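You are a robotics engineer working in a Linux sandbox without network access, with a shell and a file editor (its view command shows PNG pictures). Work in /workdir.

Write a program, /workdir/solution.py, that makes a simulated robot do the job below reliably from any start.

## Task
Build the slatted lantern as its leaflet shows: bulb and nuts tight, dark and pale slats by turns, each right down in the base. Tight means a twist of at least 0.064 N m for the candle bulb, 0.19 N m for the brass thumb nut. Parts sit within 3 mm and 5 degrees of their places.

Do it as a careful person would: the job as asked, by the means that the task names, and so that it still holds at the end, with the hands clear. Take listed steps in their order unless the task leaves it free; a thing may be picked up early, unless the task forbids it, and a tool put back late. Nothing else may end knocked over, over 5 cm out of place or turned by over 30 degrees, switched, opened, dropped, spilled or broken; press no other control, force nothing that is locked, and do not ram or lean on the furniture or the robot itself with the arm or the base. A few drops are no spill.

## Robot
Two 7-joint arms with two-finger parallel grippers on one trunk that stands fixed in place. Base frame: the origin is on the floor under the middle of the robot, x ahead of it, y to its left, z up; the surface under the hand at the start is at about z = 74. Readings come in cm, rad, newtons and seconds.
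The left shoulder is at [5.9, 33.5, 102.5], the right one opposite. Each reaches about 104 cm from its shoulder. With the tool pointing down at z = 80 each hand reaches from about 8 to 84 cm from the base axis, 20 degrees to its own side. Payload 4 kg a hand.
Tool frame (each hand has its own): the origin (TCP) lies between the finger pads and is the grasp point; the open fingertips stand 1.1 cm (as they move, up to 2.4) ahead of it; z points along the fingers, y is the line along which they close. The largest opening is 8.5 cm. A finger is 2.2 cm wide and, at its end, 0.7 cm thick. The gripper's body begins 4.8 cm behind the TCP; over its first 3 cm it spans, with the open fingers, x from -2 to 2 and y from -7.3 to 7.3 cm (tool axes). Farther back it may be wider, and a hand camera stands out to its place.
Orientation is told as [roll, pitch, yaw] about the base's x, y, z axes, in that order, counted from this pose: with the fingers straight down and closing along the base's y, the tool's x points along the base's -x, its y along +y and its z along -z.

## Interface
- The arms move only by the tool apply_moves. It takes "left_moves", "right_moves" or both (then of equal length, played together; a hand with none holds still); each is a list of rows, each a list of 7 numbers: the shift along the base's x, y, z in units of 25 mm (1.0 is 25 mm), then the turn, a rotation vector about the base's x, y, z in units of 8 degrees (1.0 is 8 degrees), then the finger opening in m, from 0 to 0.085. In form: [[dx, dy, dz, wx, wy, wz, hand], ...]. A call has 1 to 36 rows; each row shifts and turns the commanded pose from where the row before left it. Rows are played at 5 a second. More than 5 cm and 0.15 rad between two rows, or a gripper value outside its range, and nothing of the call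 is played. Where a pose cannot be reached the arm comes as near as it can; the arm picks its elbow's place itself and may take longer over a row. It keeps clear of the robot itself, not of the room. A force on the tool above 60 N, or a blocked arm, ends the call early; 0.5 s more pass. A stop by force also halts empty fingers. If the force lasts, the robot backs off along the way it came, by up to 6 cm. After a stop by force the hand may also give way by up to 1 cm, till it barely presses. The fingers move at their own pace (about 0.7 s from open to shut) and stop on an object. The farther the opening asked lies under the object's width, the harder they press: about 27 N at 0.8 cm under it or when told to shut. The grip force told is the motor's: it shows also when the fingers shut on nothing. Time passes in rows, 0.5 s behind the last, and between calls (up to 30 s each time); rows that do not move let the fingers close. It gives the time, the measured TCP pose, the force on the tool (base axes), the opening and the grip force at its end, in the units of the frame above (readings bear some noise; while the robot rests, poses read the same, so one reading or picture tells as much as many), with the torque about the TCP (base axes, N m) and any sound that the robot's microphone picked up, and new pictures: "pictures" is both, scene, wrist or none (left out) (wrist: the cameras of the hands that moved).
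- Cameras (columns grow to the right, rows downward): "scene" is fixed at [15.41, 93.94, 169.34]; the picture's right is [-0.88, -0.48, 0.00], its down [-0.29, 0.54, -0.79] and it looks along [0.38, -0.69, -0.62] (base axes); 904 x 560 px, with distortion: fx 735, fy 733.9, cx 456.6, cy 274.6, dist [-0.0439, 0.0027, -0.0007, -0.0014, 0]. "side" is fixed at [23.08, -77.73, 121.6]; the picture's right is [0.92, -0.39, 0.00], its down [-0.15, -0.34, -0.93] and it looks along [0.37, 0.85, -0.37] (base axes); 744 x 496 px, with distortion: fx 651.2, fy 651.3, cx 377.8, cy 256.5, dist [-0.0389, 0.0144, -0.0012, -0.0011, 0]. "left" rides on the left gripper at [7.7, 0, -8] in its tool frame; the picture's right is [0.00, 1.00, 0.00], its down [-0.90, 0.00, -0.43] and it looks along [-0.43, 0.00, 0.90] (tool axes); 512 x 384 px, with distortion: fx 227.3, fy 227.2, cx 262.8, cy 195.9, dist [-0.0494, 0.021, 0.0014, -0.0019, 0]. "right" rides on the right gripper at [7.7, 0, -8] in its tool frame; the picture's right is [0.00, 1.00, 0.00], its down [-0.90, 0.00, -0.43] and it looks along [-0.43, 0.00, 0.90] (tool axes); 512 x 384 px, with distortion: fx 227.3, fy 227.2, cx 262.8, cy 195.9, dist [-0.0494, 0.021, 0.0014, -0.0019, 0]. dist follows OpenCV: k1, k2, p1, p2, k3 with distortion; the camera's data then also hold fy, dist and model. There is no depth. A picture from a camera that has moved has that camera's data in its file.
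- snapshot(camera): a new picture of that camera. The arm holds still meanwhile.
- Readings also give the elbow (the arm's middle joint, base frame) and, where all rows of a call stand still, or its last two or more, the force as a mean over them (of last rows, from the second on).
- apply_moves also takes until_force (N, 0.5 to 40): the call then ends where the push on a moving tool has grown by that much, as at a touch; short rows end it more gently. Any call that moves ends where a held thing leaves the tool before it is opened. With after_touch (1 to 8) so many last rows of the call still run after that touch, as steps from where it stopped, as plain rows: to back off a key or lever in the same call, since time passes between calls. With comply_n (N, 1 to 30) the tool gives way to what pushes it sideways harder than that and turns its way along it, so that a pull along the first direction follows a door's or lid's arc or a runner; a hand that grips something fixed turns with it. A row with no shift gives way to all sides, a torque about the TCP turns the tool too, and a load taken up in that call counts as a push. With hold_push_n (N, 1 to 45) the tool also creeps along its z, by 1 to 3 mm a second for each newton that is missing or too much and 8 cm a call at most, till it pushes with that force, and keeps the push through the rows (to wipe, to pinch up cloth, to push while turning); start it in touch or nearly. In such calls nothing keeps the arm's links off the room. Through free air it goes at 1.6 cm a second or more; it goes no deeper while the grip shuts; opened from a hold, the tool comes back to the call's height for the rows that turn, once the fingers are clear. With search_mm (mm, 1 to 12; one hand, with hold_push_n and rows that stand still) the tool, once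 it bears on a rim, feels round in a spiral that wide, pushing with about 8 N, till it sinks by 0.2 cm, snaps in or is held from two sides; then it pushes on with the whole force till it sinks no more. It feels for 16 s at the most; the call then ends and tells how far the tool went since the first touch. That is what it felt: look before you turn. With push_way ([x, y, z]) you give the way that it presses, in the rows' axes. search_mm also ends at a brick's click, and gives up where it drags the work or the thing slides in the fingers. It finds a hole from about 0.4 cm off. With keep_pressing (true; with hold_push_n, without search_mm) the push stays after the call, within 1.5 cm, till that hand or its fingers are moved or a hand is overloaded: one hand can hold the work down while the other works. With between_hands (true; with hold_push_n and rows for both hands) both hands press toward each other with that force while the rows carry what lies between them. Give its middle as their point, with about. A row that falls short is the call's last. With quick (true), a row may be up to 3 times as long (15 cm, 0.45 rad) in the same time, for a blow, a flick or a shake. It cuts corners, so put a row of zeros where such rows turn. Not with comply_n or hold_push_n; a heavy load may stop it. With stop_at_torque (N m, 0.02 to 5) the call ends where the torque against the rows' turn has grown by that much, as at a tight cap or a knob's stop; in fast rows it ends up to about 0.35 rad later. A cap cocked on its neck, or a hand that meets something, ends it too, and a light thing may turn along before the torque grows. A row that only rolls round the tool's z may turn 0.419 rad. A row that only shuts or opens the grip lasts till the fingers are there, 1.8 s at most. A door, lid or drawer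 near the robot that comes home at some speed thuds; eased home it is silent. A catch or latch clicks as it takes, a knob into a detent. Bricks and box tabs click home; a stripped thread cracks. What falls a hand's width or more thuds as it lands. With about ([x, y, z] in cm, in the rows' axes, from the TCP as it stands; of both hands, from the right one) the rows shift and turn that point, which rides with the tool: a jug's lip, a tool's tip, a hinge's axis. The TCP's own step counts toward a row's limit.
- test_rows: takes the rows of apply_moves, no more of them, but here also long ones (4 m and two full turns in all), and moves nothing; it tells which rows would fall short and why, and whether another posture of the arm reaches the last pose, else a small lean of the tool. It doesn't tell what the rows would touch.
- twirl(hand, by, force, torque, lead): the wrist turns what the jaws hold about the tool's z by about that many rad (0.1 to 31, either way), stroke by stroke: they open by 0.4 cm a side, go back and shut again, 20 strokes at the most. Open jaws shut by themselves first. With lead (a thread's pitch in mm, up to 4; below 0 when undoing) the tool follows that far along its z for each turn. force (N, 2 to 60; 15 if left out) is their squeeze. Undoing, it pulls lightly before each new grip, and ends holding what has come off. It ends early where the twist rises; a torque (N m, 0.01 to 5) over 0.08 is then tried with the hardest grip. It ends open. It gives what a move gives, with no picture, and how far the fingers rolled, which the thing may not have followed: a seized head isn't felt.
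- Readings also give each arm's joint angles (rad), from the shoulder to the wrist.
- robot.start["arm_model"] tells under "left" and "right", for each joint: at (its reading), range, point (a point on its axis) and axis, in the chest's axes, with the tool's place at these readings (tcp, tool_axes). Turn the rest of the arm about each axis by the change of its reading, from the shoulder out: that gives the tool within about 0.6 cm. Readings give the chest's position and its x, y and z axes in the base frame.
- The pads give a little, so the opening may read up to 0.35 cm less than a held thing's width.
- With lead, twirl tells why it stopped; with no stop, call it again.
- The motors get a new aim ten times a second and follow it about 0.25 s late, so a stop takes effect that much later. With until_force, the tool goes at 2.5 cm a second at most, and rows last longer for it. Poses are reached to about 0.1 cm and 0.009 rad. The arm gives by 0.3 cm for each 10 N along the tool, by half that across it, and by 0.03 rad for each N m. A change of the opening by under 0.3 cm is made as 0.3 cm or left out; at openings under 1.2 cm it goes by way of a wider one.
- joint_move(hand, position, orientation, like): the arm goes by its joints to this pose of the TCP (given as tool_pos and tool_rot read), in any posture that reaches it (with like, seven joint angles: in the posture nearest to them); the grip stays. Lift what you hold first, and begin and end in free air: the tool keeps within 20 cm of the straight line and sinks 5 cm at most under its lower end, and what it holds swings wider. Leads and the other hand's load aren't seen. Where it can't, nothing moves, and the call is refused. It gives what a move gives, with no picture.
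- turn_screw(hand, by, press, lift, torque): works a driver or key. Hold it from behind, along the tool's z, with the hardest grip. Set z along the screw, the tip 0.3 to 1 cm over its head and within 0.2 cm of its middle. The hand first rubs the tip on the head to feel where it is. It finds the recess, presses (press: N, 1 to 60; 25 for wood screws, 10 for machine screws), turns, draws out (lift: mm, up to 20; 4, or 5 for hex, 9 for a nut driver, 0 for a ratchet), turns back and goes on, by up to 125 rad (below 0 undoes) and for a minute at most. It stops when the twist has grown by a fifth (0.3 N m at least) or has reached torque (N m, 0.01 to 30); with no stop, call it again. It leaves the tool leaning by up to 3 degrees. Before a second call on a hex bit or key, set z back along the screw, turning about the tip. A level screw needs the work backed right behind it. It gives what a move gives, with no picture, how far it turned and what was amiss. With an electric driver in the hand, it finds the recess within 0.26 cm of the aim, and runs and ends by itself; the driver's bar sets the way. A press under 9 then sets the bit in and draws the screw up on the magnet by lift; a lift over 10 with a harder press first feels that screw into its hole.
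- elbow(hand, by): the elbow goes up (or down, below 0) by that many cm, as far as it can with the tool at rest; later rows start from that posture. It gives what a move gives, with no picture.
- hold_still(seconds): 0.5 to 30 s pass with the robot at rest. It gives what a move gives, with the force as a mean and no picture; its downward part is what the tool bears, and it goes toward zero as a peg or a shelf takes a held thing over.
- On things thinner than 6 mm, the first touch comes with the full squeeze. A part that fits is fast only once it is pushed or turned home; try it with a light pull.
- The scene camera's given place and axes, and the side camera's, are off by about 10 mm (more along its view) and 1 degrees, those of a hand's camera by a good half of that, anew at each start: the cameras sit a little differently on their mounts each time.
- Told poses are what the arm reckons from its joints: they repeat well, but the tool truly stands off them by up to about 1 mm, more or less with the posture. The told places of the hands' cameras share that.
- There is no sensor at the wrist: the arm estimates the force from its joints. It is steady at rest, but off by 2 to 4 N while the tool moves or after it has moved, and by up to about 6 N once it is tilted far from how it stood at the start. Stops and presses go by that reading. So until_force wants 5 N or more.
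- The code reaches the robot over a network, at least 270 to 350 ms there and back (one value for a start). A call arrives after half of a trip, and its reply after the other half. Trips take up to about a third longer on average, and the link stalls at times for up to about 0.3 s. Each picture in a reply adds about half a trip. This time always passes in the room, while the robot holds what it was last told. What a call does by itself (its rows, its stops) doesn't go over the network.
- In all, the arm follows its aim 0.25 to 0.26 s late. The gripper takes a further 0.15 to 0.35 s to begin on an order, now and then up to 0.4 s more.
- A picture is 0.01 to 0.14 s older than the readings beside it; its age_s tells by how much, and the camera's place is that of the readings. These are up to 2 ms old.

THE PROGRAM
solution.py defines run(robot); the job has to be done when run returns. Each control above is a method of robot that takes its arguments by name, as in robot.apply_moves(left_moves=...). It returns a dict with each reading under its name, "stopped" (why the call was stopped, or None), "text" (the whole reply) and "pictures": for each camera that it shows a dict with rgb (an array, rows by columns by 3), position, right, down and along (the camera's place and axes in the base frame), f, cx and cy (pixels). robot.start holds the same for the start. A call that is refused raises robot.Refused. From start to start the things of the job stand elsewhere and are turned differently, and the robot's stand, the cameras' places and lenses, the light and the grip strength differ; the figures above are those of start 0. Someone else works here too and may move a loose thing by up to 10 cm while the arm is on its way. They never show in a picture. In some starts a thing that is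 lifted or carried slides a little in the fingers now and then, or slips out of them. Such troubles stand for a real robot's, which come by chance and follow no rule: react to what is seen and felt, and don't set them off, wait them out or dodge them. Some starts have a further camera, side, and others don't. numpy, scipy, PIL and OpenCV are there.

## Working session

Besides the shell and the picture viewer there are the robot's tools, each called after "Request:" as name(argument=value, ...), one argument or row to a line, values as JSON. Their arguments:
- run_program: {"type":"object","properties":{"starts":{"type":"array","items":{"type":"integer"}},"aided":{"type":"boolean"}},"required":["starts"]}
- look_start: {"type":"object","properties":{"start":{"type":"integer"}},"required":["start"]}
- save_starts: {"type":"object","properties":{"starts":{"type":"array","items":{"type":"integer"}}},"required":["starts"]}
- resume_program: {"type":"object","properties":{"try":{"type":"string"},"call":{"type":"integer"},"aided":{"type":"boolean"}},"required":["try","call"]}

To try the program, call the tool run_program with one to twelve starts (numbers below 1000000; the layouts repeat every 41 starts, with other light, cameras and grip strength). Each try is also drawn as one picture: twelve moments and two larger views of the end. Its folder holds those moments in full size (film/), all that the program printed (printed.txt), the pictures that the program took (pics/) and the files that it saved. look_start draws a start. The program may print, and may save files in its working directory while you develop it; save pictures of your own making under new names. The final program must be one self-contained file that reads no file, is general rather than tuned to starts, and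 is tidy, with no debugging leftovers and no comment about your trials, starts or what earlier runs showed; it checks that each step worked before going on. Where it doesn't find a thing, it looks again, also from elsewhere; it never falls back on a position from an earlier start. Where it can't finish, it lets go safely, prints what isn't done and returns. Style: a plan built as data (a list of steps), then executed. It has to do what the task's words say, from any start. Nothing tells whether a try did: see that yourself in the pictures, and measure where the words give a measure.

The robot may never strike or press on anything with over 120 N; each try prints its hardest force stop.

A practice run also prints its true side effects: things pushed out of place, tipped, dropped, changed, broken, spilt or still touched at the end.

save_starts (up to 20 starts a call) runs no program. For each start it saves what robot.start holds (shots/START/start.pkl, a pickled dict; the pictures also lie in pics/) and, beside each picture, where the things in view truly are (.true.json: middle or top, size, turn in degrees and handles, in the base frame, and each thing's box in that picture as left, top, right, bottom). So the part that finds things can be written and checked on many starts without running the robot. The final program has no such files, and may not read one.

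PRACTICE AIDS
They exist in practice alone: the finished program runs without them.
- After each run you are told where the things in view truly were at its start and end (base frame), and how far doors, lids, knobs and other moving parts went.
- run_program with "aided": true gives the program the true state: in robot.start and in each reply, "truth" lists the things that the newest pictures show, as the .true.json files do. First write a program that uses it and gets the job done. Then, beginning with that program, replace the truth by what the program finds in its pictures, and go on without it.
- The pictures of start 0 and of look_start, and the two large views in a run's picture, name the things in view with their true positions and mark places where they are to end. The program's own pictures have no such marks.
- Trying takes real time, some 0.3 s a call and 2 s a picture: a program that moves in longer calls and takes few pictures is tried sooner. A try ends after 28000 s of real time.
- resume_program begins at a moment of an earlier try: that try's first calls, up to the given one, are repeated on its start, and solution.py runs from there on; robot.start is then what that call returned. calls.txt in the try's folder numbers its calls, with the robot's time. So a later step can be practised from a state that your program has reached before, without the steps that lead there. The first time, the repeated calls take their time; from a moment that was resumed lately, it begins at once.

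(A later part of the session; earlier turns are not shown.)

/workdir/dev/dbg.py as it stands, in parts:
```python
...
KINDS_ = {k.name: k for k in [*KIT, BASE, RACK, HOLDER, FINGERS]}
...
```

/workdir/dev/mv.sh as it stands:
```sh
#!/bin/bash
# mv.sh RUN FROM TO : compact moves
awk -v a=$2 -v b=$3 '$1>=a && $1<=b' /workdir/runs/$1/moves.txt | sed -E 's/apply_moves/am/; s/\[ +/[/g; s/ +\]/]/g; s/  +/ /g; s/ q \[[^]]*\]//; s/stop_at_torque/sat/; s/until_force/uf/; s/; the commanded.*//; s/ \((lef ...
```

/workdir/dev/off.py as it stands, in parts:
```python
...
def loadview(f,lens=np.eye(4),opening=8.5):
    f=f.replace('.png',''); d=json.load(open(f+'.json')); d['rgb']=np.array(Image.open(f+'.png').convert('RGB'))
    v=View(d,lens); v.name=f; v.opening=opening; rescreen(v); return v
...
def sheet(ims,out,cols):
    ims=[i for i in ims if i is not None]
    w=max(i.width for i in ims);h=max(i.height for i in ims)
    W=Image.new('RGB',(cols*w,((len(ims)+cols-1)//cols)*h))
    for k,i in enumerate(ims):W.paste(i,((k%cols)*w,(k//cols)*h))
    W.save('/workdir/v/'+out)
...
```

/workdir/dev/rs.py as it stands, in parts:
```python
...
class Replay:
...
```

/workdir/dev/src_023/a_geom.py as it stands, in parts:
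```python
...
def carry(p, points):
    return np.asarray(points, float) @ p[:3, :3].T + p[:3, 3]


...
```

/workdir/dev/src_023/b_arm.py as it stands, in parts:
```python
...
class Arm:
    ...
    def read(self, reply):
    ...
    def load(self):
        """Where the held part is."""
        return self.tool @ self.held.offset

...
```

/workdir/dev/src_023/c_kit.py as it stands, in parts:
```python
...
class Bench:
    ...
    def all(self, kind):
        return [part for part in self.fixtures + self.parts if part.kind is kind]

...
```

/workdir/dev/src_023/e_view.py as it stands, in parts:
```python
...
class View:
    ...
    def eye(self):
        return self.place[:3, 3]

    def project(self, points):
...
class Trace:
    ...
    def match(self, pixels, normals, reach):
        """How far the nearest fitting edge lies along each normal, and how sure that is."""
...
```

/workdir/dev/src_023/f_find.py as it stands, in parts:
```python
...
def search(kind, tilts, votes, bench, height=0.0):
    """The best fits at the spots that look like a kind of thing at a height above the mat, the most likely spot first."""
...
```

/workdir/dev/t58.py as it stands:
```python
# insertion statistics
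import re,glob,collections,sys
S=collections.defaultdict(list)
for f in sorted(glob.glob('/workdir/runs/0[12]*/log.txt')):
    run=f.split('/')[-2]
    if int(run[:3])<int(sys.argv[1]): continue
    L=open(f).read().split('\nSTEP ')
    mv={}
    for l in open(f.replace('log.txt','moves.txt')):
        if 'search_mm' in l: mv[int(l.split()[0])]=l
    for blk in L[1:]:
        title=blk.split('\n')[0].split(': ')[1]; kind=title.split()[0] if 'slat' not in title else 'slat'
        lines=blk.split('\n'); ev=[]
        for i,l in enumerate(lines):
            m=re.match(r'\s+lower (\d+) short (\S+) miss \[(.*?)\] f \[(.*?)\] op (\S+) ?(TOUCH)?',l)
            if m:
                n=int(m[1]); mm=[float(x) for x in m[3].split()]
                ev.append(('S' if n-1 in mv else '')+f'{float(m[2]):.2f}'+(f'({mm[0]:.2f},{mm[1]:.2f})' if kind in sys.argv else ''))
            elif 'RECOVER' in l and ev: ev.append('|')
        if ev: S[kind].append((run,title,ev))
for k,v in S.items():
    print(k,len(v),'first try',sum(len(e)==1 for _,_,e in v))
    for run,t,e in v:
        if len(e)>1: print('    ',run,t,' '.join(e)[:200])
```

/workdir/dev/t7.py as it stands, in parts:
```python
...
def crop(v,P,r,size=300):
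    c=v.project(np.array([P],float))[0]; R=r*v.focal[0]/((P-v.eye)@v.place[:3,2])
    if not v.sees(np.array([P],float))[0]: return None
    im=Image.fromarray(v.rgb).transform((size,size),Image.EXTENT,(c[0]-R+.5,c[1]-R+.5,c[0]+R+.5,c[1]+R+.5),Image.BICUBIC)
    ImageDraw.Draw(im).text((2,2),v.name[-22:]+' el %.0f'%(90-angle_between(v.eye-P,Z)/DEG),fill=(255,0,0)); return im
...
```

View /workdir/runs/023_start220/film.png

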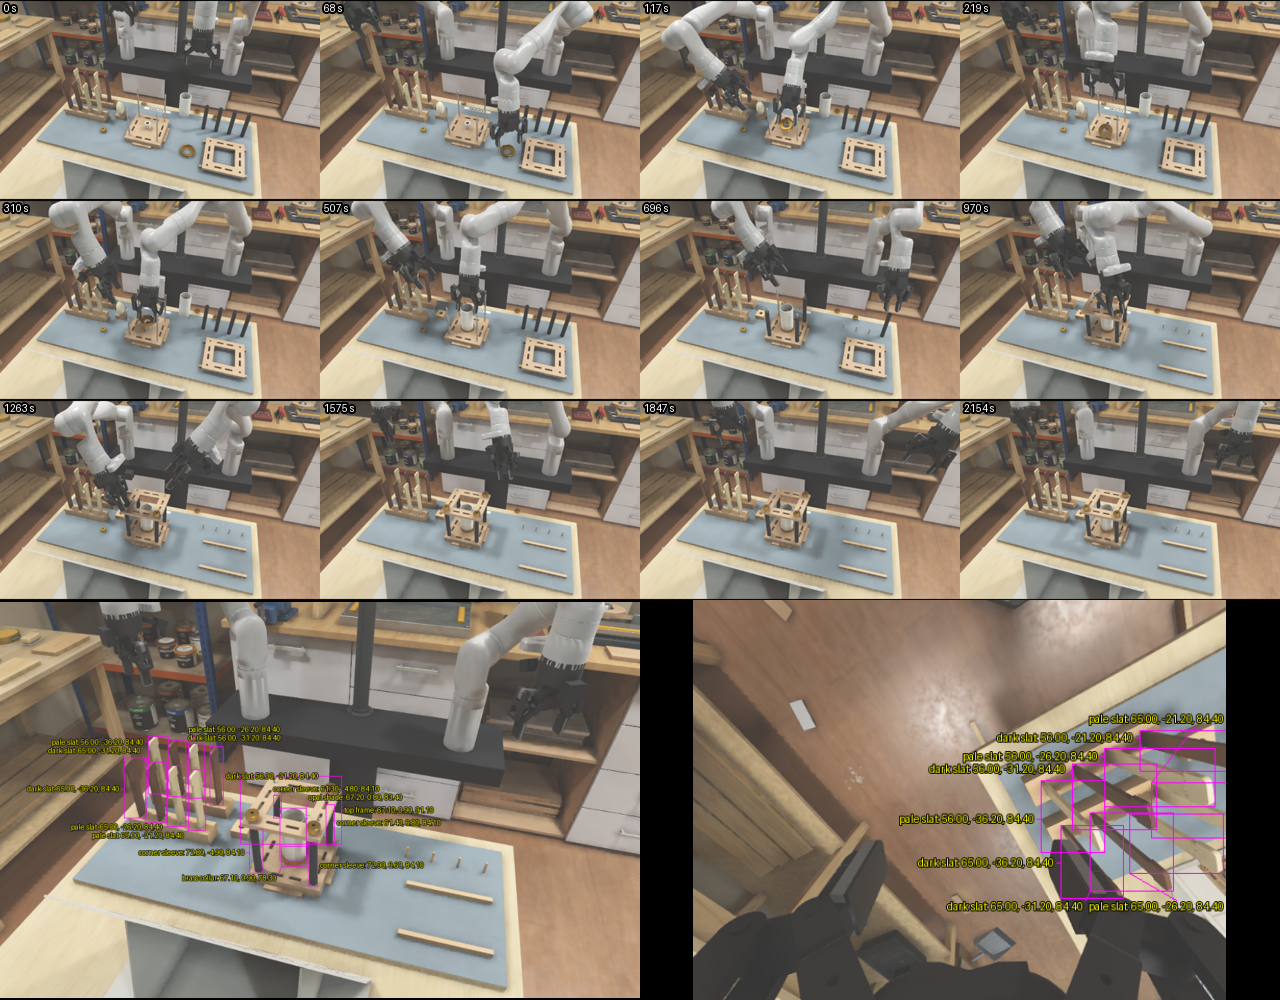

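```bash
cd /workdir/dev; cat sk.py; cat > t61.py <<'EOF'
# crops round the lantern in a survey: t61.py RUN STOCK
exec(open('rs.py').read().split("if __name__")[0])
run,n=sys.argv[1],int(sys.argv[2]); r=Replay(run,0)
class U(pickle.Unpickler):
    def persistent_load(s,p): return KINDS_[p[1]] if p[0]=='kind' else r
raw=U(open(f'/workdir/runs/{run}/stock_{n:04d}.pkl','rb')).load()
lan=raw['cell']['bench']['lantern']; files=r.files[raw['pic']-14:raw['pic']]; files=[f for f in files if 'left' in f]+[f for f in files if 'right' in f]
ims=[]; c=np.array([float(x) for x in sys.argv[3].split(',')]) if len(sys.argv)>3 else carry(lan,(0,0,3)); W=int(os.environ.get('W',260))
for f,p in zip(files,raw['places']):
    v=loadview(f); v.place=p; c0=v.project(c)
    if not ((c0>0)&(c0<v.size)).all(): continue
    lo=np.round(c0-W/2).astype(int); im=Image.fromarray(v.rgb).crop((*lo,*(lo+W))).resize((400,400),Image.BICUBIC); ImageDraw.Draw(im).text((3,3),os.path.basename(f)+str(v.eye.round()),fill=(255,255,0)); ims.append(im)
sheet(ims,'rs.png',4)
EOF
ls /workdir/runs/023_start220/stock*; python t61.py 023_start220 732; W=230 ./mv.sh 023_start220 700 708 | cut -c1-260
```

```text
# replay of take_stock
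exec(open('/workdir/dev/rs.py').read().split("if __name__")[0])
def load_raw(f,r=None):
    class U(pickle.Unpickler):
        def persistent_load(s,p): return KINDS_[p[1]] if p[0]=='kind' else r
    raw=U(open(f,'rb')).load(); seen={}
    def mk(o):
        if isinstance(o,dict) and '__cls' in o:
            if id(o) not in seen:
                c=globals()[o['__cls']]; x=seen[id(o)]=c.__new__(c); x.__dict__.update({k:mk(v) for k,v in o.items() if k!='__cls'})
            return seen[id(o)]
        return type(o)(mk(v) for v in o) if type(o) in (list,tuple) else o
    out={k:mk(v) for k,v in raw.items()}; b=out['cell'].bench
    if b is not None and 'stands' not in b.__dict__: b.stands, b.surroundings = b.surroundings[2:], b.surroundings[:2]
    return out
def stock(run,n):
    d=load_raw(f'/workdir/runs/{run}/stock_{n:04d}.pkl'); N=len(d['places']); r=Replay(run,0); fs=r.files[d['pic']-N:d['pic']]
    fs=[f for f in fs if 'left' in f]+[f for f in fs if 'right' in f]; V=[]
    for f,p,s in zip(fs,d['places'],d['screens']):
        v=loadview(f); v.place=p; v.screens=s; v.white=d['cell'].arms['right' in f].white; V.append(v)
    return d['cell'],V,d['hints']
def stocks(run): return sorted(int(f[-8:-4]) for f in glob.glob(f'/workdir/runs/{run}/stock_*.pkl'))
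def crops(V,point,half=7,size=200,items=(),solids=()):
    ims=[]
    for v in V:
        c=v.project(np.array([point]))[0]
        if not ((c>0)&(c<v.size)).all(): continue
        w=half*v.focal[0]/length(v.eye-point); lo=np.round(c-w).astype(int); W=int(2*w); z=size/W
        im=Image.fromarray(v.rgb).crop((*lo,*(lo+W))).resize((size,size),Image.BICUBIC); dr=ImageDraw.Draw(im)
        for kind,place in items:
            t=Trace(kind,place,v,solids)
            if len(t.points):
                for p in (t.laid(place)[1]+.5-lo)*z: dr.rectangle([p[0]-.4,p[1]-.4,p[0]+.4,p[1]+.4],fill=(255,0,0))
        ims.append(im)
    return ims
/workdir/runs/023_start220/stock_0021.pkl
/workdir/runs/023_start220/stock_0085.pkl
/workdir/runs/023_start220/stock_0638.pkl
/workdir/runs/023_start220/stock_0732.pkl
/workdir/runs/023_start220/stock_0758.pkl
/workdir/runs/023_start220/stock_0783.pkl
/workdir/runs/023_start220/stock_0808.pkl
/workdir/runs/023_start220/stock_0834.pkl
/workdir/runs/023_start220/stock_0859.pkl
700 snap right 225
701 t=1827.1 am r 1 [60.94 -4.66 95.49] yaw -15 lean 15 f [-1.6 -0.2 2.6] tq [-0.01 -0.19 0.02] op 2.54 sq 19.9 
702 t=1829.4 am r 6 {'uf': 8} [60.99 -4.64 94.93] yaw -15 lean 15 f [-1.9 0.4 3.4] tq [-0.16 -0.23 0.02] op 2.42 sq 17.6 stopped in row 6: the force on the tool changed by as much as was asked
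703 snap left 226
704 snap right 227
705 t=1832.1 am r 1 [60.92 -4.69 94.97] yaw -15 lean 15 f [-1.1 0.7 2.3] tq [-0.09 -0.15 0.01] op 3.31 sq 0.0 heard: thud thud
706 t=1833.5 am r 2 [60.92 -4.69 97.53] yaw -15 lean 15 f [-3.3 3.1 2.6] tq [-0.28 -0.39 -0.28] op 3.31 sq 0.0 
707 snap left 228
708 snap right 229
```

View /workdir/v/rs.png

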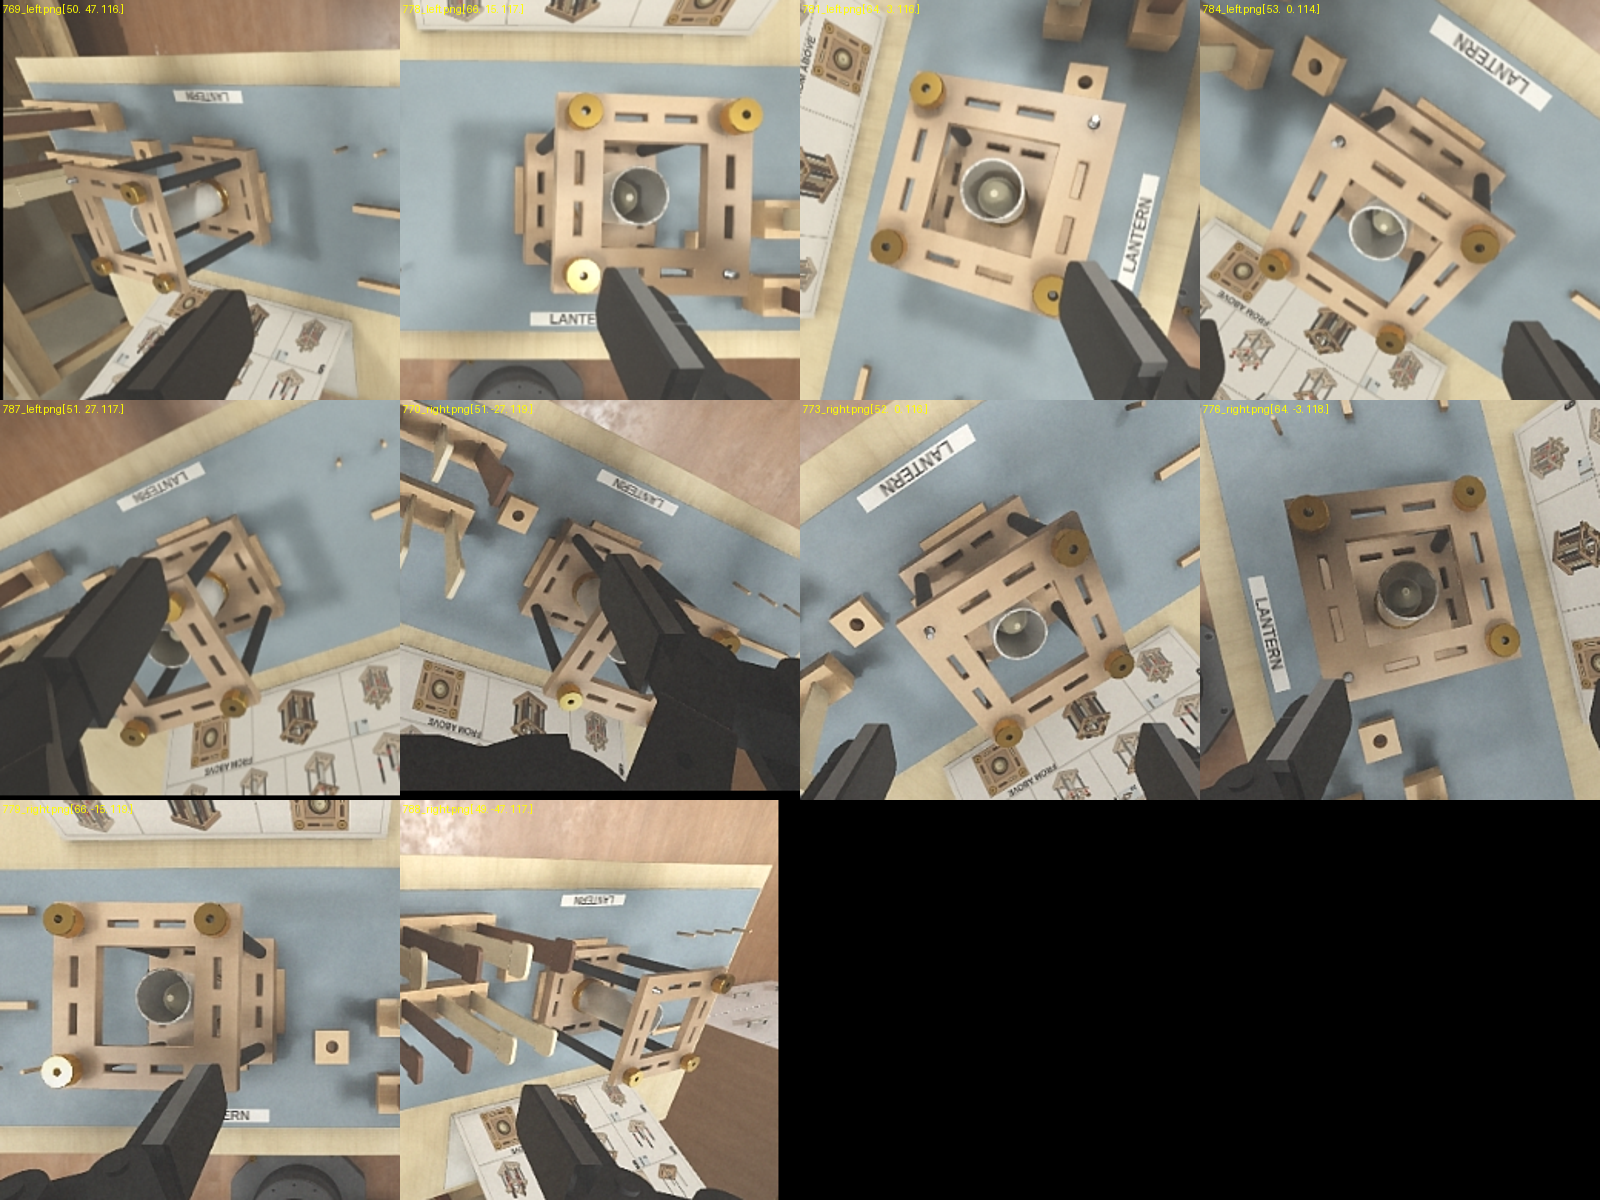

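```bash
cd /workdir/dev; cat > t62.py <<'EOF'
# the last sight before letting go, by kind: miss, short, tilt and what followed
import re,glob,collections,sys,numpy as np
S=collections.defaultdict(list)
num=lambda s:np.array([float(x) for x in s.split()])
for f in sorted(glob.glob('/workdir/runs/0[12]*/log.txt')):
    run=f.split('/')[-2]
    if int(run[:3])<int(sys.argv[1]): continue
    for blk in open(f).read().split('\nSTEP ')[1:]:
        L=blk.split('\n'); title=L[0].split(': ')[1]; kind=title.split()[0] if 'slat' not in title else 'slat'
        idx=[i for i,l in enumerate(L) if l.startswith('    lower')]
        for i in idx:
            m=re.match(r'\s+lower (\d+) short (\S+) miss \[(.*?)\]',L[i]); rest=[l for l in L[i+1:] if 'SOUND' not in l]
            s=re.search(r'sight (\d+) \w+ .*?: \[(.*?)\] ax .* tilt (\S+) .* moved \[(.*?)\] .* merit (\S+) .* seen (\S+)',rest[0]) if rest else None
            if not s or float(s[3])>60 or num(s[2])[2]<75.9 and kind!='slat': continue
            last=not any(l.startswith(('    lower','    steer')) for l in rest[1:4])
            bad=any('not seen' in l for l in rest[1:4])
            mv=num(s[4]); miss=num(m[3])+mv[:2]
            S[kind].append((run,m[1],np.hypot(*miss),float(m[2])+mv[2],float(s[3]),float(s[5]),float(s[6]),last,bad))
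for k,v in S.items():
    a=np.array([x[2:5] for x in v if x[7] and not x[8]]); print(k,len(a),'pct 50/90/97/100 miss',np.percentile(a[:,0],(50,90,97,100)).round(2),'short',np.percentile(a[:,1],(0,10,50,90,100)).round(2),'tilt',np.percentile(a[:,2],(50,90,97,100)).round(1))
    for x in v:
        if x[8] or k in sys.argv and (not x[7] or x[2]>0.17 or x[4]>3): print('    ',x[0],x[1],'miss %.2f short %.2f tilt %.1f merit %.2f seen %.2f'%x[2:7],'RELEASED' if x[7] else '','BAD' if x[8] else '')
EOF
python t62.py 18 nut; W=110 S=380 C=4 python rs.py 023_start220:700 023_start220:704
```

```text
sleeve 80 pct 50/90/97/100 miss [0.07 0.13 0.15 0.19] short [-0.15 -0.04  0.09  0.16  0.23] tilt [0.3 0.7 1.1 1.3]
frame 20 pct 50/90/97/100 miss [0.08 0.15 0.27 0.42] short [-0.03 -0.    0.06  0.24  0.35] tilt [0.2 1.  1.4 1.6]
slat 84 pct 50/90/97/100 miss [0.15 0.28 0.41 0.49] short [-0.38 -0.24  0.12  0.45 15.04] tilt [0.6 1.1 1.3 2. ]
     020_start121 914 miss 0.67 short 0.61 tilt 1.3 merit 0.52 seen 0.42 RELEASED BAD
collar 19 pct 50/90/97/100 miss [0.07 0.21 0.83 1.46] short [-0.12 -0.03  0.07  2.23  3.68] tilt [ 1.6  5.9 15.9 16.1]
bulb 16 pct 50/90/97/100 miss [0.06 0.1  0.21 0.3 ] short [-0.29 -0.13 -0.02  0.06  0.07] tilt [0.9 1.5 2.7 3.6]
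shade 16 pct 50/90/97/100 miss [0.1  0.16 0.17 0.17] short [0.01 0.08 0.1  0.16 0.3 ] tilt [0.3 0.9 2.8 4.1]
nut 56 pct 50/90/97/100 miss [0.07 0.18 0.29 0.64] short [-0.18  0.03  0.1   0.16  0.21] tilt [0.9 1.4 1.7 3.2]
     020_start121 455 miss 0.04 short 0.38 tilt 1.0 merit 0.68 seen 1.21  
     020_start121 459 miss 0.04 short 0.37 tilt 0.9 merit 0.68 seen 1.24  
     020_start121 463 miss 0.22 short 0.01 tilt 1.1 merit 0.59 seen 1.18 RELEASED 
     020_start88 520 miss 0.04 short 0.50 tilt 0.2 merit 0.64 seen 1.53  
     021_start125 298 miss 0.03 short 0.31 tilt 0.7 merit 0.76 seen 1.26  
     021_start125 302 miss 0.13 short 0.37 tilt 0.6 merit 0.77 seen 1.26  
     021_start125 306 miss 0.64 short 0.15 tilt 3.2 merit 0.76 seen 1.19 RELEASED 
     021_start125 393 miss 0.11 short 0.25 tilt 3.4 merit 0.59 seen 1.18  
     021_start125 400 miss 0.03 short 0.24 tilt 0.5 merit 0.63 seen 1.15  
     021_start125 404 miss 0.40 short -0.09 tilt 0.8 merit 0.65 seen 1.15 RELEASED 
     021_start125 513 miss 0.07 short 0.35 tilt 0.2 merit 0.45 seen 1.79  
     021_start125 656 miss 0.04 short 0.38 tilt 0.5 merit 0.40 seen 1.79  
     021_start125 660 miss 0.03 short 0.39 tilt 0.2 merit 0.46 seen 1.75  
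     021_start138 324 miss 0.05 short 0.38 tilt 1.6 merit 0.36 seen 1.12  
     021_start83 423 miss 0.19 short 0.06 tilt 0.4 merit 0.70 seen 1.17 RELEASED 
     021_start83 526 miss 0.08 short 0.21 tilt 0.8 merit 0.67 seen 1.81  
     021_start83 612 miss 0.12 short 0.47 tilt 1.2 merit 0.16 seen 1.74  
     021_start85 293 miss 0.06 short 0.49 tilt 0.8 merit 0.75 seen 1.18  
     021_start85 297 miss 0.26 short 0.39 tilt 10.6 merit 0.28 seen 1.23  
     021_start85 301 miss 0.99 short -0.37 tilt 12.9 merit 0.17 seen 1.23 RELEASED BAD
     021_start85 351 miss 0.02 short 1.02 tilt 2.1 merit 0.72 seen 1.13  
     021_start85 355 miss 0.23 short 1.21 tilt 0.3 merit 0.60 seen 1.15  
     021_start85 359 miss 0.37 short 0.44 tilt 1.6 merit 0.67 seen 1.18  
     021_start85 367 miss 0.15 short 0.43 tilt 0.8 merit 0.52 seen 1.18  
     021_start85 371 miss 0.15 short 0.46 tilt 0.8 merit 0.18 seen 1.11  
     021_start85 379 miss 0.13 short 0.41 tilt 1.2 merit 0.20 seen 1.11  
     022_start166 351 miss 0.01 short 0.29 tilt 0.1 merit 0.37 seen 1.12  
     022_start179 320 miss 0.11 short 0.41 tilt 1.6 merit 0.12 seen 1.14  
     022_start179 328 miss 0.05 short 0.33 tilt 0.4 merit 0.16 seen 1.15  
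     022_start89 543 miss 0.18 short -0.18 tilt 1.1 merit 0.64 seen 1.87 RELEASED 
     022_start90 419 miss 0.14 short 0.26 tilt 0.4 merit 0.43 seen 1.15  
     022_start90 428 miss 0.05 short 0.54 tilt 1.2 merit 0.50 seen 1.15  
     022_start90 432 miss 0.86 short -0.21 tilt 18.3 merit 0.20 seen 1.16  
     022_start90 520 miss 0.00 short 0.21 tilt 1.2 merit 0.71 seen 2.00  
     022_start90 528 miss 0.03 short 0.44 tilt 0.6 merit 0.64 seen 2.00  
     022_start90 532 miss 0.16 short 0.32 tilt 1.6 merit 0.68 seen 2.00  
     022_start90 540 miss 0.12 short 0.59 tilt 1.7 merit 0.71 seen 2.00  
     023_start106 379 miss 0.03 short 0.33 tilt 0.5 merit 0.29 seen 1.27  
     023_start106 473 miss 0.11 short 0.41 tilt 0.0 merit 0.30 seen 1.12  
     023_start106 481 miss 0.07 short 0.29 tilt 0.1 merit 0.26 seen 1.12  
     023_start106 627 miss 0.05 short 0.30 tilt 0.8 merit 0.49 seen 1.84  
     023_start220 355 miss 0.07 short 0.50 tilt 3.7 merit 0.71 seen 1.15  
     023_start220 363 miss 0.04 short 0.47 tilt 4.5 merit 0.72 seen 1.13  
     023_start220 373 miss 0.15 short 0.47 tilt 3.2 merit 0.66 seen 1.15  
     023_start220 377 miss 0.23 short -0.03 tilt 0.7 merit 0.76 seen 1.18 RELEASED 
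     023_start220 475 miss 0.07 short 0.43 tilt 0.6 merit 0.22 seen 1.14  
     023_start220 484 miss 0.09 short 0.41 tilt 0.7 merit 0.35 seen 1.14  
     023_start220 488 miss 0.18 short 0.06 tilt 0.5 merit 0.30 seen 1.11 RELEASED 
     023_start220 568 miss 0.11 short 0.18 tilt 0.7 merit 0.47 seen 1.79  
     023_start220 702 miss 0.38 short 0.04 tilt 13.8 merit 0.63 seen 1.11 RELEASED BAD
     023_start96 569 miss 0.15 short 0.41 tilt 0.6 merit 0.73 seen 1.81  
     023_start96 578 miss 0.11 short 0.41 tilt 1.4 merit 0.74 seen 1.79  
023_start220:700 thumb nut [61.19 -4.96 93.02] ax [ 1.4 -0.4] tilt 1.5 hd -0.2 merit 0.74 agr 0.74 seen 1.11 ['/workdir/runs/023_start220/pics/754_left.png', '/workdir/runs/023_start220/pics/755_right.png']
023_start220:704 thumb nut [61.66 -4.88 92.08] ax [13.3 -3.4] tilt 13.8 hd 0.4 merit 0.63 agr 0.63 seen 1.11 ['/workdir/runs/023_start220/pics/758_left.png', '/workdir/runs/023_start220/pics/759_right.png']
```

View /workdir/v/rs.png

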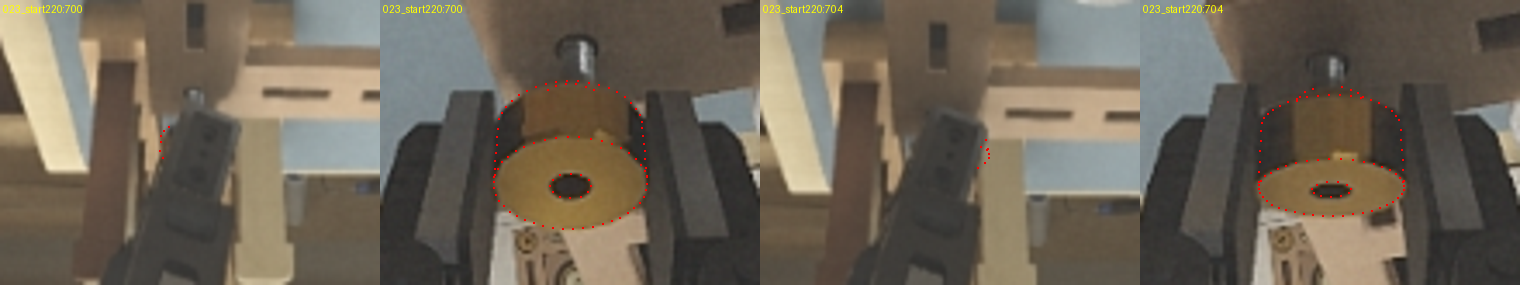

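```bash
cd /workdir/dev; ./lg 023_start220 1 2 | cut -c1-190 | head -90; ./lg 023_start106 1 2 | cut -c1-190 | head -70
```

```text
STEP 1 call 21 t=29.1 real 105: collar over the socket
 pick 21 left [72.73 18.93 77.5] yaw 30 lean 15 open 7.46 cost 0.30
 sight 23 l collar: [72.94 19.16 75.18] ax [-0. -0.] hd 0.0 moved [-0.06 0.07 -0.] 0.0deg merit 0.82 seen 1.00
 sight 25 l collar: [72.94 19.27 75.18] ax [0.3 -0.3] hd 0.0 moved [0. 0.11 0.] 0.4deg merit 0.82 seen 1.00
 sight 31 l collar: [67.01 0.99 95.36] ax [0.4 0.7] hd -0.1 moved [-0.05 0.02 0.04] 0.8deg merit 0.42 seen 1.00
 watch 32 [70.93 -13.71 92.54] yaw 105 lean 35
 sight 35 lr collar: [66.97 0.85 81.13] ax [2.8 1.4] hd -0.0 moved [-0.03 -0.05 -0.04] 2.4deg merit 0.44 seen 1.63
 steer 39 x4 miss [0.02 0.02 -0.03] ax [-0.1 -0.2] tool [66.73 0.93 83.45] yaw -0 lean 18
 lower 40 short 2.79 miss [0.09 0.04] f [-2.2 0.9 -1.9] op 5.62 TOUCH
 sight 42 lr collar: [67.11 0.88 80.56] ax [15.8 -0.7] hd 0.3 moved [-0.06 -0.09 0.19] 15.8deg merit 0.55 seen 1.61
 sight 45 lr collar: [67.01 0.88 81.21] ax [16. -1.2] hd 0.3 moved [-0.05 0.03 -0.16] 0.5deg merit 0.56 seen 1.66
 steer 48 x3 miss [-0.02 0.03 -0.01] ax [0.11 0.29] tool [66.19 1.05 83.28] yaw 0 lean 34
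 lower 49 short 3.39 miss [0.26 -0.04] f [2.6 0.5 -2.1] op 5.62 TOUCH
 sight 51 lr collar: [67.43 0.98 80.91] ax [0.6 0.5] hd 0.1 moved [0.08 0.1 -0.06] 0.5deg merit 0.62 seen 1.69
 lower 53 short 2.08 miss [1.38 0.02] f [-1.2 1.2 0.1] op 5.66 TOUCH
 sight 55 lr collar: [68.55 0.9 79.61] ax [-1.8 1.3] hd 0.3 moved [0.08 -0.05 -0.05] 1.8deg merit 0.08 seen 1.63
collar over the socket: the collar slipped out of the left hand
 RECOVER 57
 survey lantern [67.08 0.93 77.58] ax [0. 0.] hd -0.0
 pick 85 left [70.12 1.15 81.32] yaw -180 lean 16 open 7.46 cost 0.73
 sight 87 l collar: [70.34 1.22 79.02] ax [29.3 0.] hd 89.9 moved [0.09 0.08 -0.] 0.0deg merit 0.65 seen 0.95
 sight 89 l collar: [70.31 1.21 79.02] ax [29.3 3.1] hd 96.0 moved [-0.03 -0.02 0.] 6.1deg merit 0.66 seen 0.95
 meet 94 left 7 None
 meet 94 left 7 [50. 1.69 106.61] yaw -90 lean 70 | take [50. -0.86 106.4] yaw -180 lean 65 | grip [-0. 0. -0.25] yaw 143 lean 180 5.66
 sight 96 l collar: [50.06 -0.66 106.52] ax [-0.4 61.2] hd 90.5 moved [0.09 -0.04 0.14] 4.2deg merit 0.17 seen 1.00
 sight 99 lr collar: [50.09 -0.62 106.42] ax [-1.1 63.2] hd 90.6 moved [0.03 0.04 -0.1] 2.1deg merit 0.71 seen 1.95
 sight 102 lr collar: [50.08 -0.66 106.47] ax [-0.2 60.7] hd 90.7 moved [-0.01 -0.04 0.05] 2.6deg merit 0.60 seen 1.94
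 meet 110 right 7 [50.07 -1.04 106.] yaw -180 lean 90 | take [50. 1.62 106.31] yaw 90 lean 75 | grip [-0.31 0. 2.32] yaw 0 lean 15 5.66
 sight 112 r collar: [49.94 -0.5 106.05] ax [0.2 89.8] hd -0.2 moved [-0.07 0.06 0.01] 0.2deg merit 0.16 seen 1.00
 sight 115 lr collar: [49.91 -0.43 106.09] ax [-0.1 89.5] hd 0.1 moved [-0.03 0.07 0.04] 0.6deg merit 0.19 seen 1.92
 sight 118 lr collar: [49.9 -0.39 106.11] ax [-0.3 88.9] hd 0.3 moved [-0.01 0.03 0.02] 0.6deg merit 0.18 seen 1.91
 sight 126 l collar: [67.1 0.95 95.24] ax [1.1 0.3] hd 0.1 moved [0.04 0.03 0.06] 1.2deg merit 0.32 seen 1.00
 watch 127 [70.08 -9.83 96.01] yaw 104 lean 20
 sight 130 lr collar: [67.17 0.75 81.28] ax [1.6 1.3] hd 0.0 moved [0.08 -0.16 -0.02] 1.0deg merit 0.47 seen 1.53
 steer 131 x1 miss [-0.05 0.03 0.1] ax [0.23 -0.04] tool [66.5 1.04 83.59] yaw 0 lean 16
 lower 132 short 0.00 miss [0.06 0.] f [-1.5 1.4 4.2] op 5.66 
 sight 134 lr collar: [67.08 0.92 77.56] ax [2.7 0.5] hd 0.2 moved [-0.06 -0.01 -0.02] 2.7deg merit 0.47 seen 1.13
 sight 138 lr collar: [67.13 0.9 77.63] ax [0.2 -0.4] hd 0.2 moved [0.05 -0.03 0.05] 0.5deg merit 0.76 seen 1.81
STEP 2 call 138 t=321.8 real 594: bulb into the socket
STEP 1 call 21 t=27.7 real 102: collar over the socket
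 pick 21 left [73.06 22.03 77.55] yaw 30 lean 15 open 7.46 cost 0.30
 sight 23 l collar: [73.39 22.23 75.23] ax [0. -0.] hd 0.0 moved [0.05 0.05 0.] 0.0deg merit 0.80 seen 1.00
 sight 25 l collar: [73.42 22.24 75.23] ax [0. 0.] hd 0.0 moved [0.04 0.01 -0.] 0.0deg merit 0.01 seen 1.00
collar over the socket: the collar is not where it was
 RECOVER 25
 survey lantern [67.01 6. 77.63] ax [0. 0.] hd -0.0
 pick 51 left [67.74 23.34 77.55] yaw 30 lean 15 open 7.46 cost 0.38
 sight 53 l collar: [68.05 23.53 75.23] ax [0. 0.] hd 0.0 moved [0.03 0.03 0.] 0.0deg merit 0.83 seen 1.00
 sight 55 l collar: [68.12 23.55 75.24] ax [0.3 -0.1] hd 0.0 moved [0.07 0.03 0.01] 0.3deg merit 0.80 seen 1.00
 sight 61 l collar: [66.88 5.96 95.32] ax [0.5 0.3] hd 0.1 moved [-0.08 -0.08 0.05] 0.8deg merit 0.44 seen 1.00
 watch 62 [70.72 -8.65 92.63] yaw 105 lean 35
 sight 65 lr collar: [66.74 5.98 81.25] ax [3. 0.8] hd -0.5 moved [-0.13 0.11 -0.06] 2.0deg merit 0.45 seen 1.72
 steer 67 x2 miss [-0.02 -0.04 -0.09] ax [0.16 -0.07] tool [66.75 5.91 83.47] yaw -0 lean 18
 lower 68 short 2.73 miss [0.14 -0.03] f [1.5 0.8 0.3] op 5.68 TOUCH
 sight 70 lr collar: [66.96 5.96 80.51] ax [20.3 -1.4] hd -0.2 moved [-0.19 -0.01 0.14] 20.7deg merit 0.50 seen 1.66
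 sight 73 lr collar: [66.83 5.92 81.27] ax [20.2 -1.3] hd -0.2 moved [0.08 -0.02 0.04] 0.3deg merit 0.43 seen 1.67
 steer 77 x4 miss [0.03 0.03 0.15] ax [-0.41 0.1] tool [66.15 6.06 83.34] yaw 0 lean 39
 lower 78 short 3.65 miss [0.07 0.08] f [2.1 1.6 0.1] op 5.68 TOUCH
 sight 80 lr collar: [66.84 6.1 81.31] ax [16.1 0.3] hd -0.0 moved [-0.23 0.01 0.03] 16.0deg merit 0.35 seen 1.65
 sight 83 lr collar: [66.91 6.16 81.63] ax [16. 0.4] hd 0.1 moved [0.02 0.02 0.06] 0.2deg merit 0.34 seen 1.65
collar over the socket: the left arm stopped: the arm fell short
 RECOVER 84
 meet 87 left 6 None
 meet 87 left 7 [50.02 1.41 106.44] yaw 90 lean 70 | take [50. -0.79 106.53] yaw -180 lean 56 | grip [-0. 0. -0.25] yaw 143 lean 180 5.66
 sight 89 l collar: [50. -0.88 106.24] ax [0.3 49.1] hd -90.7 moved [-0.01 -0.14 -0.07] 6.7deg merit 0.69 seen 1.00
 sight 92 lr collar: [50.04 -0.77 106.39] ax [0.5 49.5] hd -90.5 moved [0.04 0.11 0.15] 0.4deg merit 0.72 seen 1.95
 sight 95 lr collar: [50.04 -0.79 106.38] ax [0.4 49.3] hd -90.5 moved [-0. -0.02 -0.01] 0.2deg merit 0.69 seen 1.94
 meet 101 right 7 [49.93 -0.95 106.] yaw -180 lean 90 | take [50. 1.62 106.31] yaw 90 lean 75 | grip [-0.31 0. 2.32] yaw 0 lean 15 5.66
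 sight 103 r collar: [49.97 -0.55 106.04] ax [0.8 89.1] hd -0.8 moved [-0.06 0.03 0.02] 0.7deg merit 0.36 seen 1.00
 sight 106 lr collar: [49.97 -0.53 106.09] ax [0.3 89.4] hd -0.3 moved [0. 0.02 0.05] 1.0deg merit 0.29 seen 1.90
 sight 109 lr collar: [49.97 -0.52 106.09] ax [-0. 89.2] hd 0.1 moved [-0. 0.01 -0.] 0.5deg merit 0.29 seen 1.91
 sight 117 l collar: [66.93 5.94 95.22] ax [1.1 -0.5] hd 0.0 moved [0.07 0. 0.02] 0.9deg merit 0.42 seen 1.00
 watch 118 [70.87 -8.57 92.57] yaw 105 lean 35
 sight 121 lr collar: [67.15 6.04 81.19] ax [1.1 -0.9] hd -0.0 moved [-0.02 -0.07 -0.1] 0.5deg merit 0.50 seen 1.73
 steer 124 x3 miss [-0.01 0.03 0.06] ax [0.02 0.2] tool [66.55 6.13 83.65] yaw 0 lean 16
 lower 125 short 0.03 miss [-0.02 -0.01] f [-1.1 1.3 4.4] op 5.64 
 sight 127 lr collar: [66.97 5.96 77.61] ax [2.6 0.] hd -0.1 moved [-0.01 -0.04 -0.05] 2.7deg merit 0.49 seen 1.31
 sight 131 lr collar: [67. 5.97 77.7] ax [0.4 0.4] hd -0.0 moved [-0. -0.03 0.06] 0.6deg merit 0.74 seen 1.68
STEP 2 call 131 t=261.3 real 442: bulb into the socket
```

```bash
cd /workdir/dev; ./lg 023_start101 16 17 | cut -c1-190 | head -60; python t58.py 23
```

```text
STEP 16 call 508 t=1316.2 real 2600: nut onto the near right rod
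 pick 508 left [46.99 -9.45 76.37] yaw -15 lean 59 open 4.2 cost 3.27
 sight 512 l nut: [48.5 -9.85 75.66] ax [-0.8 0.1] hd -0.0 moved [0. 0. 0.] 0.0deg merit 0.00 seen 0.00
 sight 514 l nut: [48.63 -9.82 75.68] ax [-0.9 0.2] hd -0.0 moved [0.13 0.04 0.02] 0.1deg merit 0.55 seen 1.00
 sight 520 l nut: [60.25 15.88 96.] ax [-76. -1.8] hd -89.1 moved [-0.04 0.08 -0.08] 1.5deg merit 0.28 seen 1.00
 watch 521 [52.51 8.96 86.72] yaw 45 lean 35
 sight 524 lr nut: [59.98 15.87 77.85] ax [-88.6 0.8] hd -90.8 moved [0.03 -0.09 0.05] 0.5deg merit 0.64 seen 1.86 | top frame off [-0.02 0.03 0.02] -0.0
 steer 524 x0 miss [-0.02 -0.04 0.04] ax [0.02 0.75] tool [60.7 15.88 79.42] yaw 0 lean 30
 lower 525 short 0.04 miss [-0. 0.] f [1.2 1.7 7.2] op 2.36 
 sight 527 lr nut: [59.92 15.89 76.31] ax [-87.7 0.5] hd -90.5 moved [-0.08 -0.02 -0.04] 1.3deg merit 0.68 seen 1.86 | top frame off [-0.01 0.02 0.01] -0.0
 pick 529 left [57.28 15.91 77.75] yaw -1 lean 47 open 4.2 cost 0.70
 sight 532 l nut: [60.1 15.83 76.32] ax [-87.7 0.5] hd -90.5 moved [0.18 -0.06 0.] 0.1deg merit 0.07 seen 0.31
nut onto the near right rod: the nut is not where it was
 RECOVER 532
 survey lantern [67. 0.91 77.54] ax [0. 0.] hd -0.0
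 pick 557 left [57.27 15.94 77.8] yaw -0 lean 47 open 4.2 cost 0.70
 sight 559 l nut: [60.06 15.83 76.37] ax [-87.9 0.5] hd -90.5 moved [0.15 -0.09 0.] 0.0deg merit 0.07 seen 0.31
 sight 561 l nut: [60.37 15.81 76.38] ax [-87.8 0.5] hd -90.5 moved [0.46 -0.11 0.01] 0.0deg merit 0.61 seen 1.00
 sight 567 l nut: [54.05 2.02 95.23] ax [-0.5 -0.6] hd 0.3 moved [-0.06 -0.07 0.05] 0.9deg merit 0.68 seen 1.00
 watch 567 [53.08 -49.07 109.87] yaw -0 lean 20
 sight 570 lr nut: [53.94 1.75 76.76] ax [-0.8 -0.9] hd -0.4 moved [-0.01 -0.04 0.06] 0.3deg merit 0.79 seen 1.00 | top frame off [-0. 0.02 0.] -0.2
 steer 572 x2 miss [-0.01 -0.06 0.04] ax [-0.78 -0.85] tool [52.96 0.87 79.23] yaw -135 lean 45
 lower 573 short 0.00 miss [0.02 -0.07] f [-2.7 2. 6.8] op 2.36 
 sight 575 lr nut: [54.01 1.78 75.19] ax [-0.7 -0.8] hd -0.4 moved [-0.01 -0.06 0.05] 0.3deg merit 0.80 seen 1.00 | top frame off [-0.01 0.02 0.] -0.2
 pick 577 right [53.55 1.63 77.91] yaw 15 lean 16 open 4.2 cost 0.15
 sight 581 r nut: [54.02 1.82 75.19] ax [-0.7 -0.8] hd -0.4 moved [0.01 0.05 0.] 0.0deg merit 0.80 seen 1.00
 sight 583 r nut: [54. 1.9 75.19] ax [-0.7 -0.8] hd -0.4 moved [-0.02 0.08 0.] 0.0deg merit 0.03 seen 1.00
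nut onto the near right rod: the nut is not where it was
 RECOVER 583
 survey lantern [67. 0.91 77.54] ax [0. 0.] hd -0.0
 pick 607 left [55.79 8.26 77.75] yaw -15 lean 45 open 4.2 cost 0.70
 sight 609 l nut: [57.05 7.93 75.14] ax [-0. 0.] hd 0.0 moved [0.11 -0.02 -0.] 0.0deg merit 0.64 seen 0.43
 sight 611 l nut: [57.13 7.89 75.15] ax [0. 0.] hd 0.0 moved [0.08 -0.04 0.01] 0.1deg merit 0.66 seen 1.00
 sight 618 l nut: [61.18 -4.79 95.24] ax [-0.5 -0.5] hd -0.1 moved [0. -0.03 0.06] 0.6deg merit 0.11 seen 1.00
 watch 619 [62.85 -11.59 104.98] yaw 105 lean 20
 sight 622 lr nut: [60.99 -4.98 92.86] ax [-0. -0.9] hd -0.3 moved [-0.18 -0.01 -0.07] 0.7deg merit 0.11 seen 1.66 | top frame off [0.02 0.04 0.02] -0.5
 steer 623 x1 miss [-0.01 0.06 0.] ax [-0.01 -0.88] tool [60.14 -4.47 95.41] yaw -15 lean 45
 lower 624 short 0.11 miss [-0.02 0.04] f [-0.3 2.6 7.7] op 2.48 
 sight 626 lr nut: [61.14 -4.87 92.12] ax [1. -0.6] hd -0.2 moved [-0.04 -0.02 0.01] 1.3deg merit 0.10 seen 1.66 | top frame off [0.02 0.02 0.03] -0.4
 sight 630 lr nut: [61.17 -4.8 92.08] ax [-0. -0.4] hd -0.2 moved [-0.03 0.09 0.08] 0.4deg merit 0.21 seen 1.78 | top frame off [0.01 0.03 0.02] -0.4
STEP 17 call 630 t=1656.1 real 3276: screw the near right nut tight
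collar 4 first try 2
     023_start106 collar over the socket 2.73 3.65 | 0.03
     023_start220 collar over the socket 2.79 3.39 S2.08 | 0.00
bulb 4 first try 4
shade 4 first try 4
sleeve 16 first try 6
     023_start101 sleeve onto the near right rod 14.10 S0.19
     023_start106 sleeve onto the far left rod 14.05 S0.03
     023_start106 sleeve onto the far right rod 14.08 S0.15
     023_start106 sleeve onto the near right rod 13.97 S0.15
     023_start220 sleeve onto the far left rod 14.03 S0.03
     023_start220 sleeve onto the far right rod 14.02 S0.02
     023_start220 sleeve onto the near left rod 14.04 S-0.14
     023_start220 sleeve onto the near right rod 13.96 S0.14
     023_start96 sleeve onto the far left rod 14.16 S0.13
     023_start96 sleeve onto the far right rod 14.05 S0.17
frame 4 first try 1
     023_start101 frame onto the rods 1.94 1.76 S0.37 S0.35
     023_start220 frame onto the rods 0.56 1.13 S-0.00
     023_start96 frame onto the rods 1.50 1.05 S-0.03
nut 16 first try 7
     023_start101 nut onto the near right rod 0.04 | 0.00 | 0.11
     023_start106 nut onto the far left rod 0.32 0.11
     023_start106 nut onto the far right rod 0.40 0.31 S0.00
     023_start106 nut onto the near right rod 0.35 0.02
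     023_start220 nut onto the far left rod 0.43 0.41 0.45 S-0.05
     023_start220 nut onto the far right rod 0.46 0.34 S-0.00
     023_start220 nut onto the near left rod 0.17 0.16
     023_start220 nut onto the near right rod -0.07 -0.04 0.31 | | | | | |
     023_start96 nut onto the near right rod 0.42 0.38 S0.04
slat 24 first try 21
     023_start101 pale slat into the left side 1.52 -0.16
     023_start101 pale slat into the right side 0.50 1.04 2.18 0.74
     023_start106 pale slat into the left side 1.15 1.30 -0.17
```

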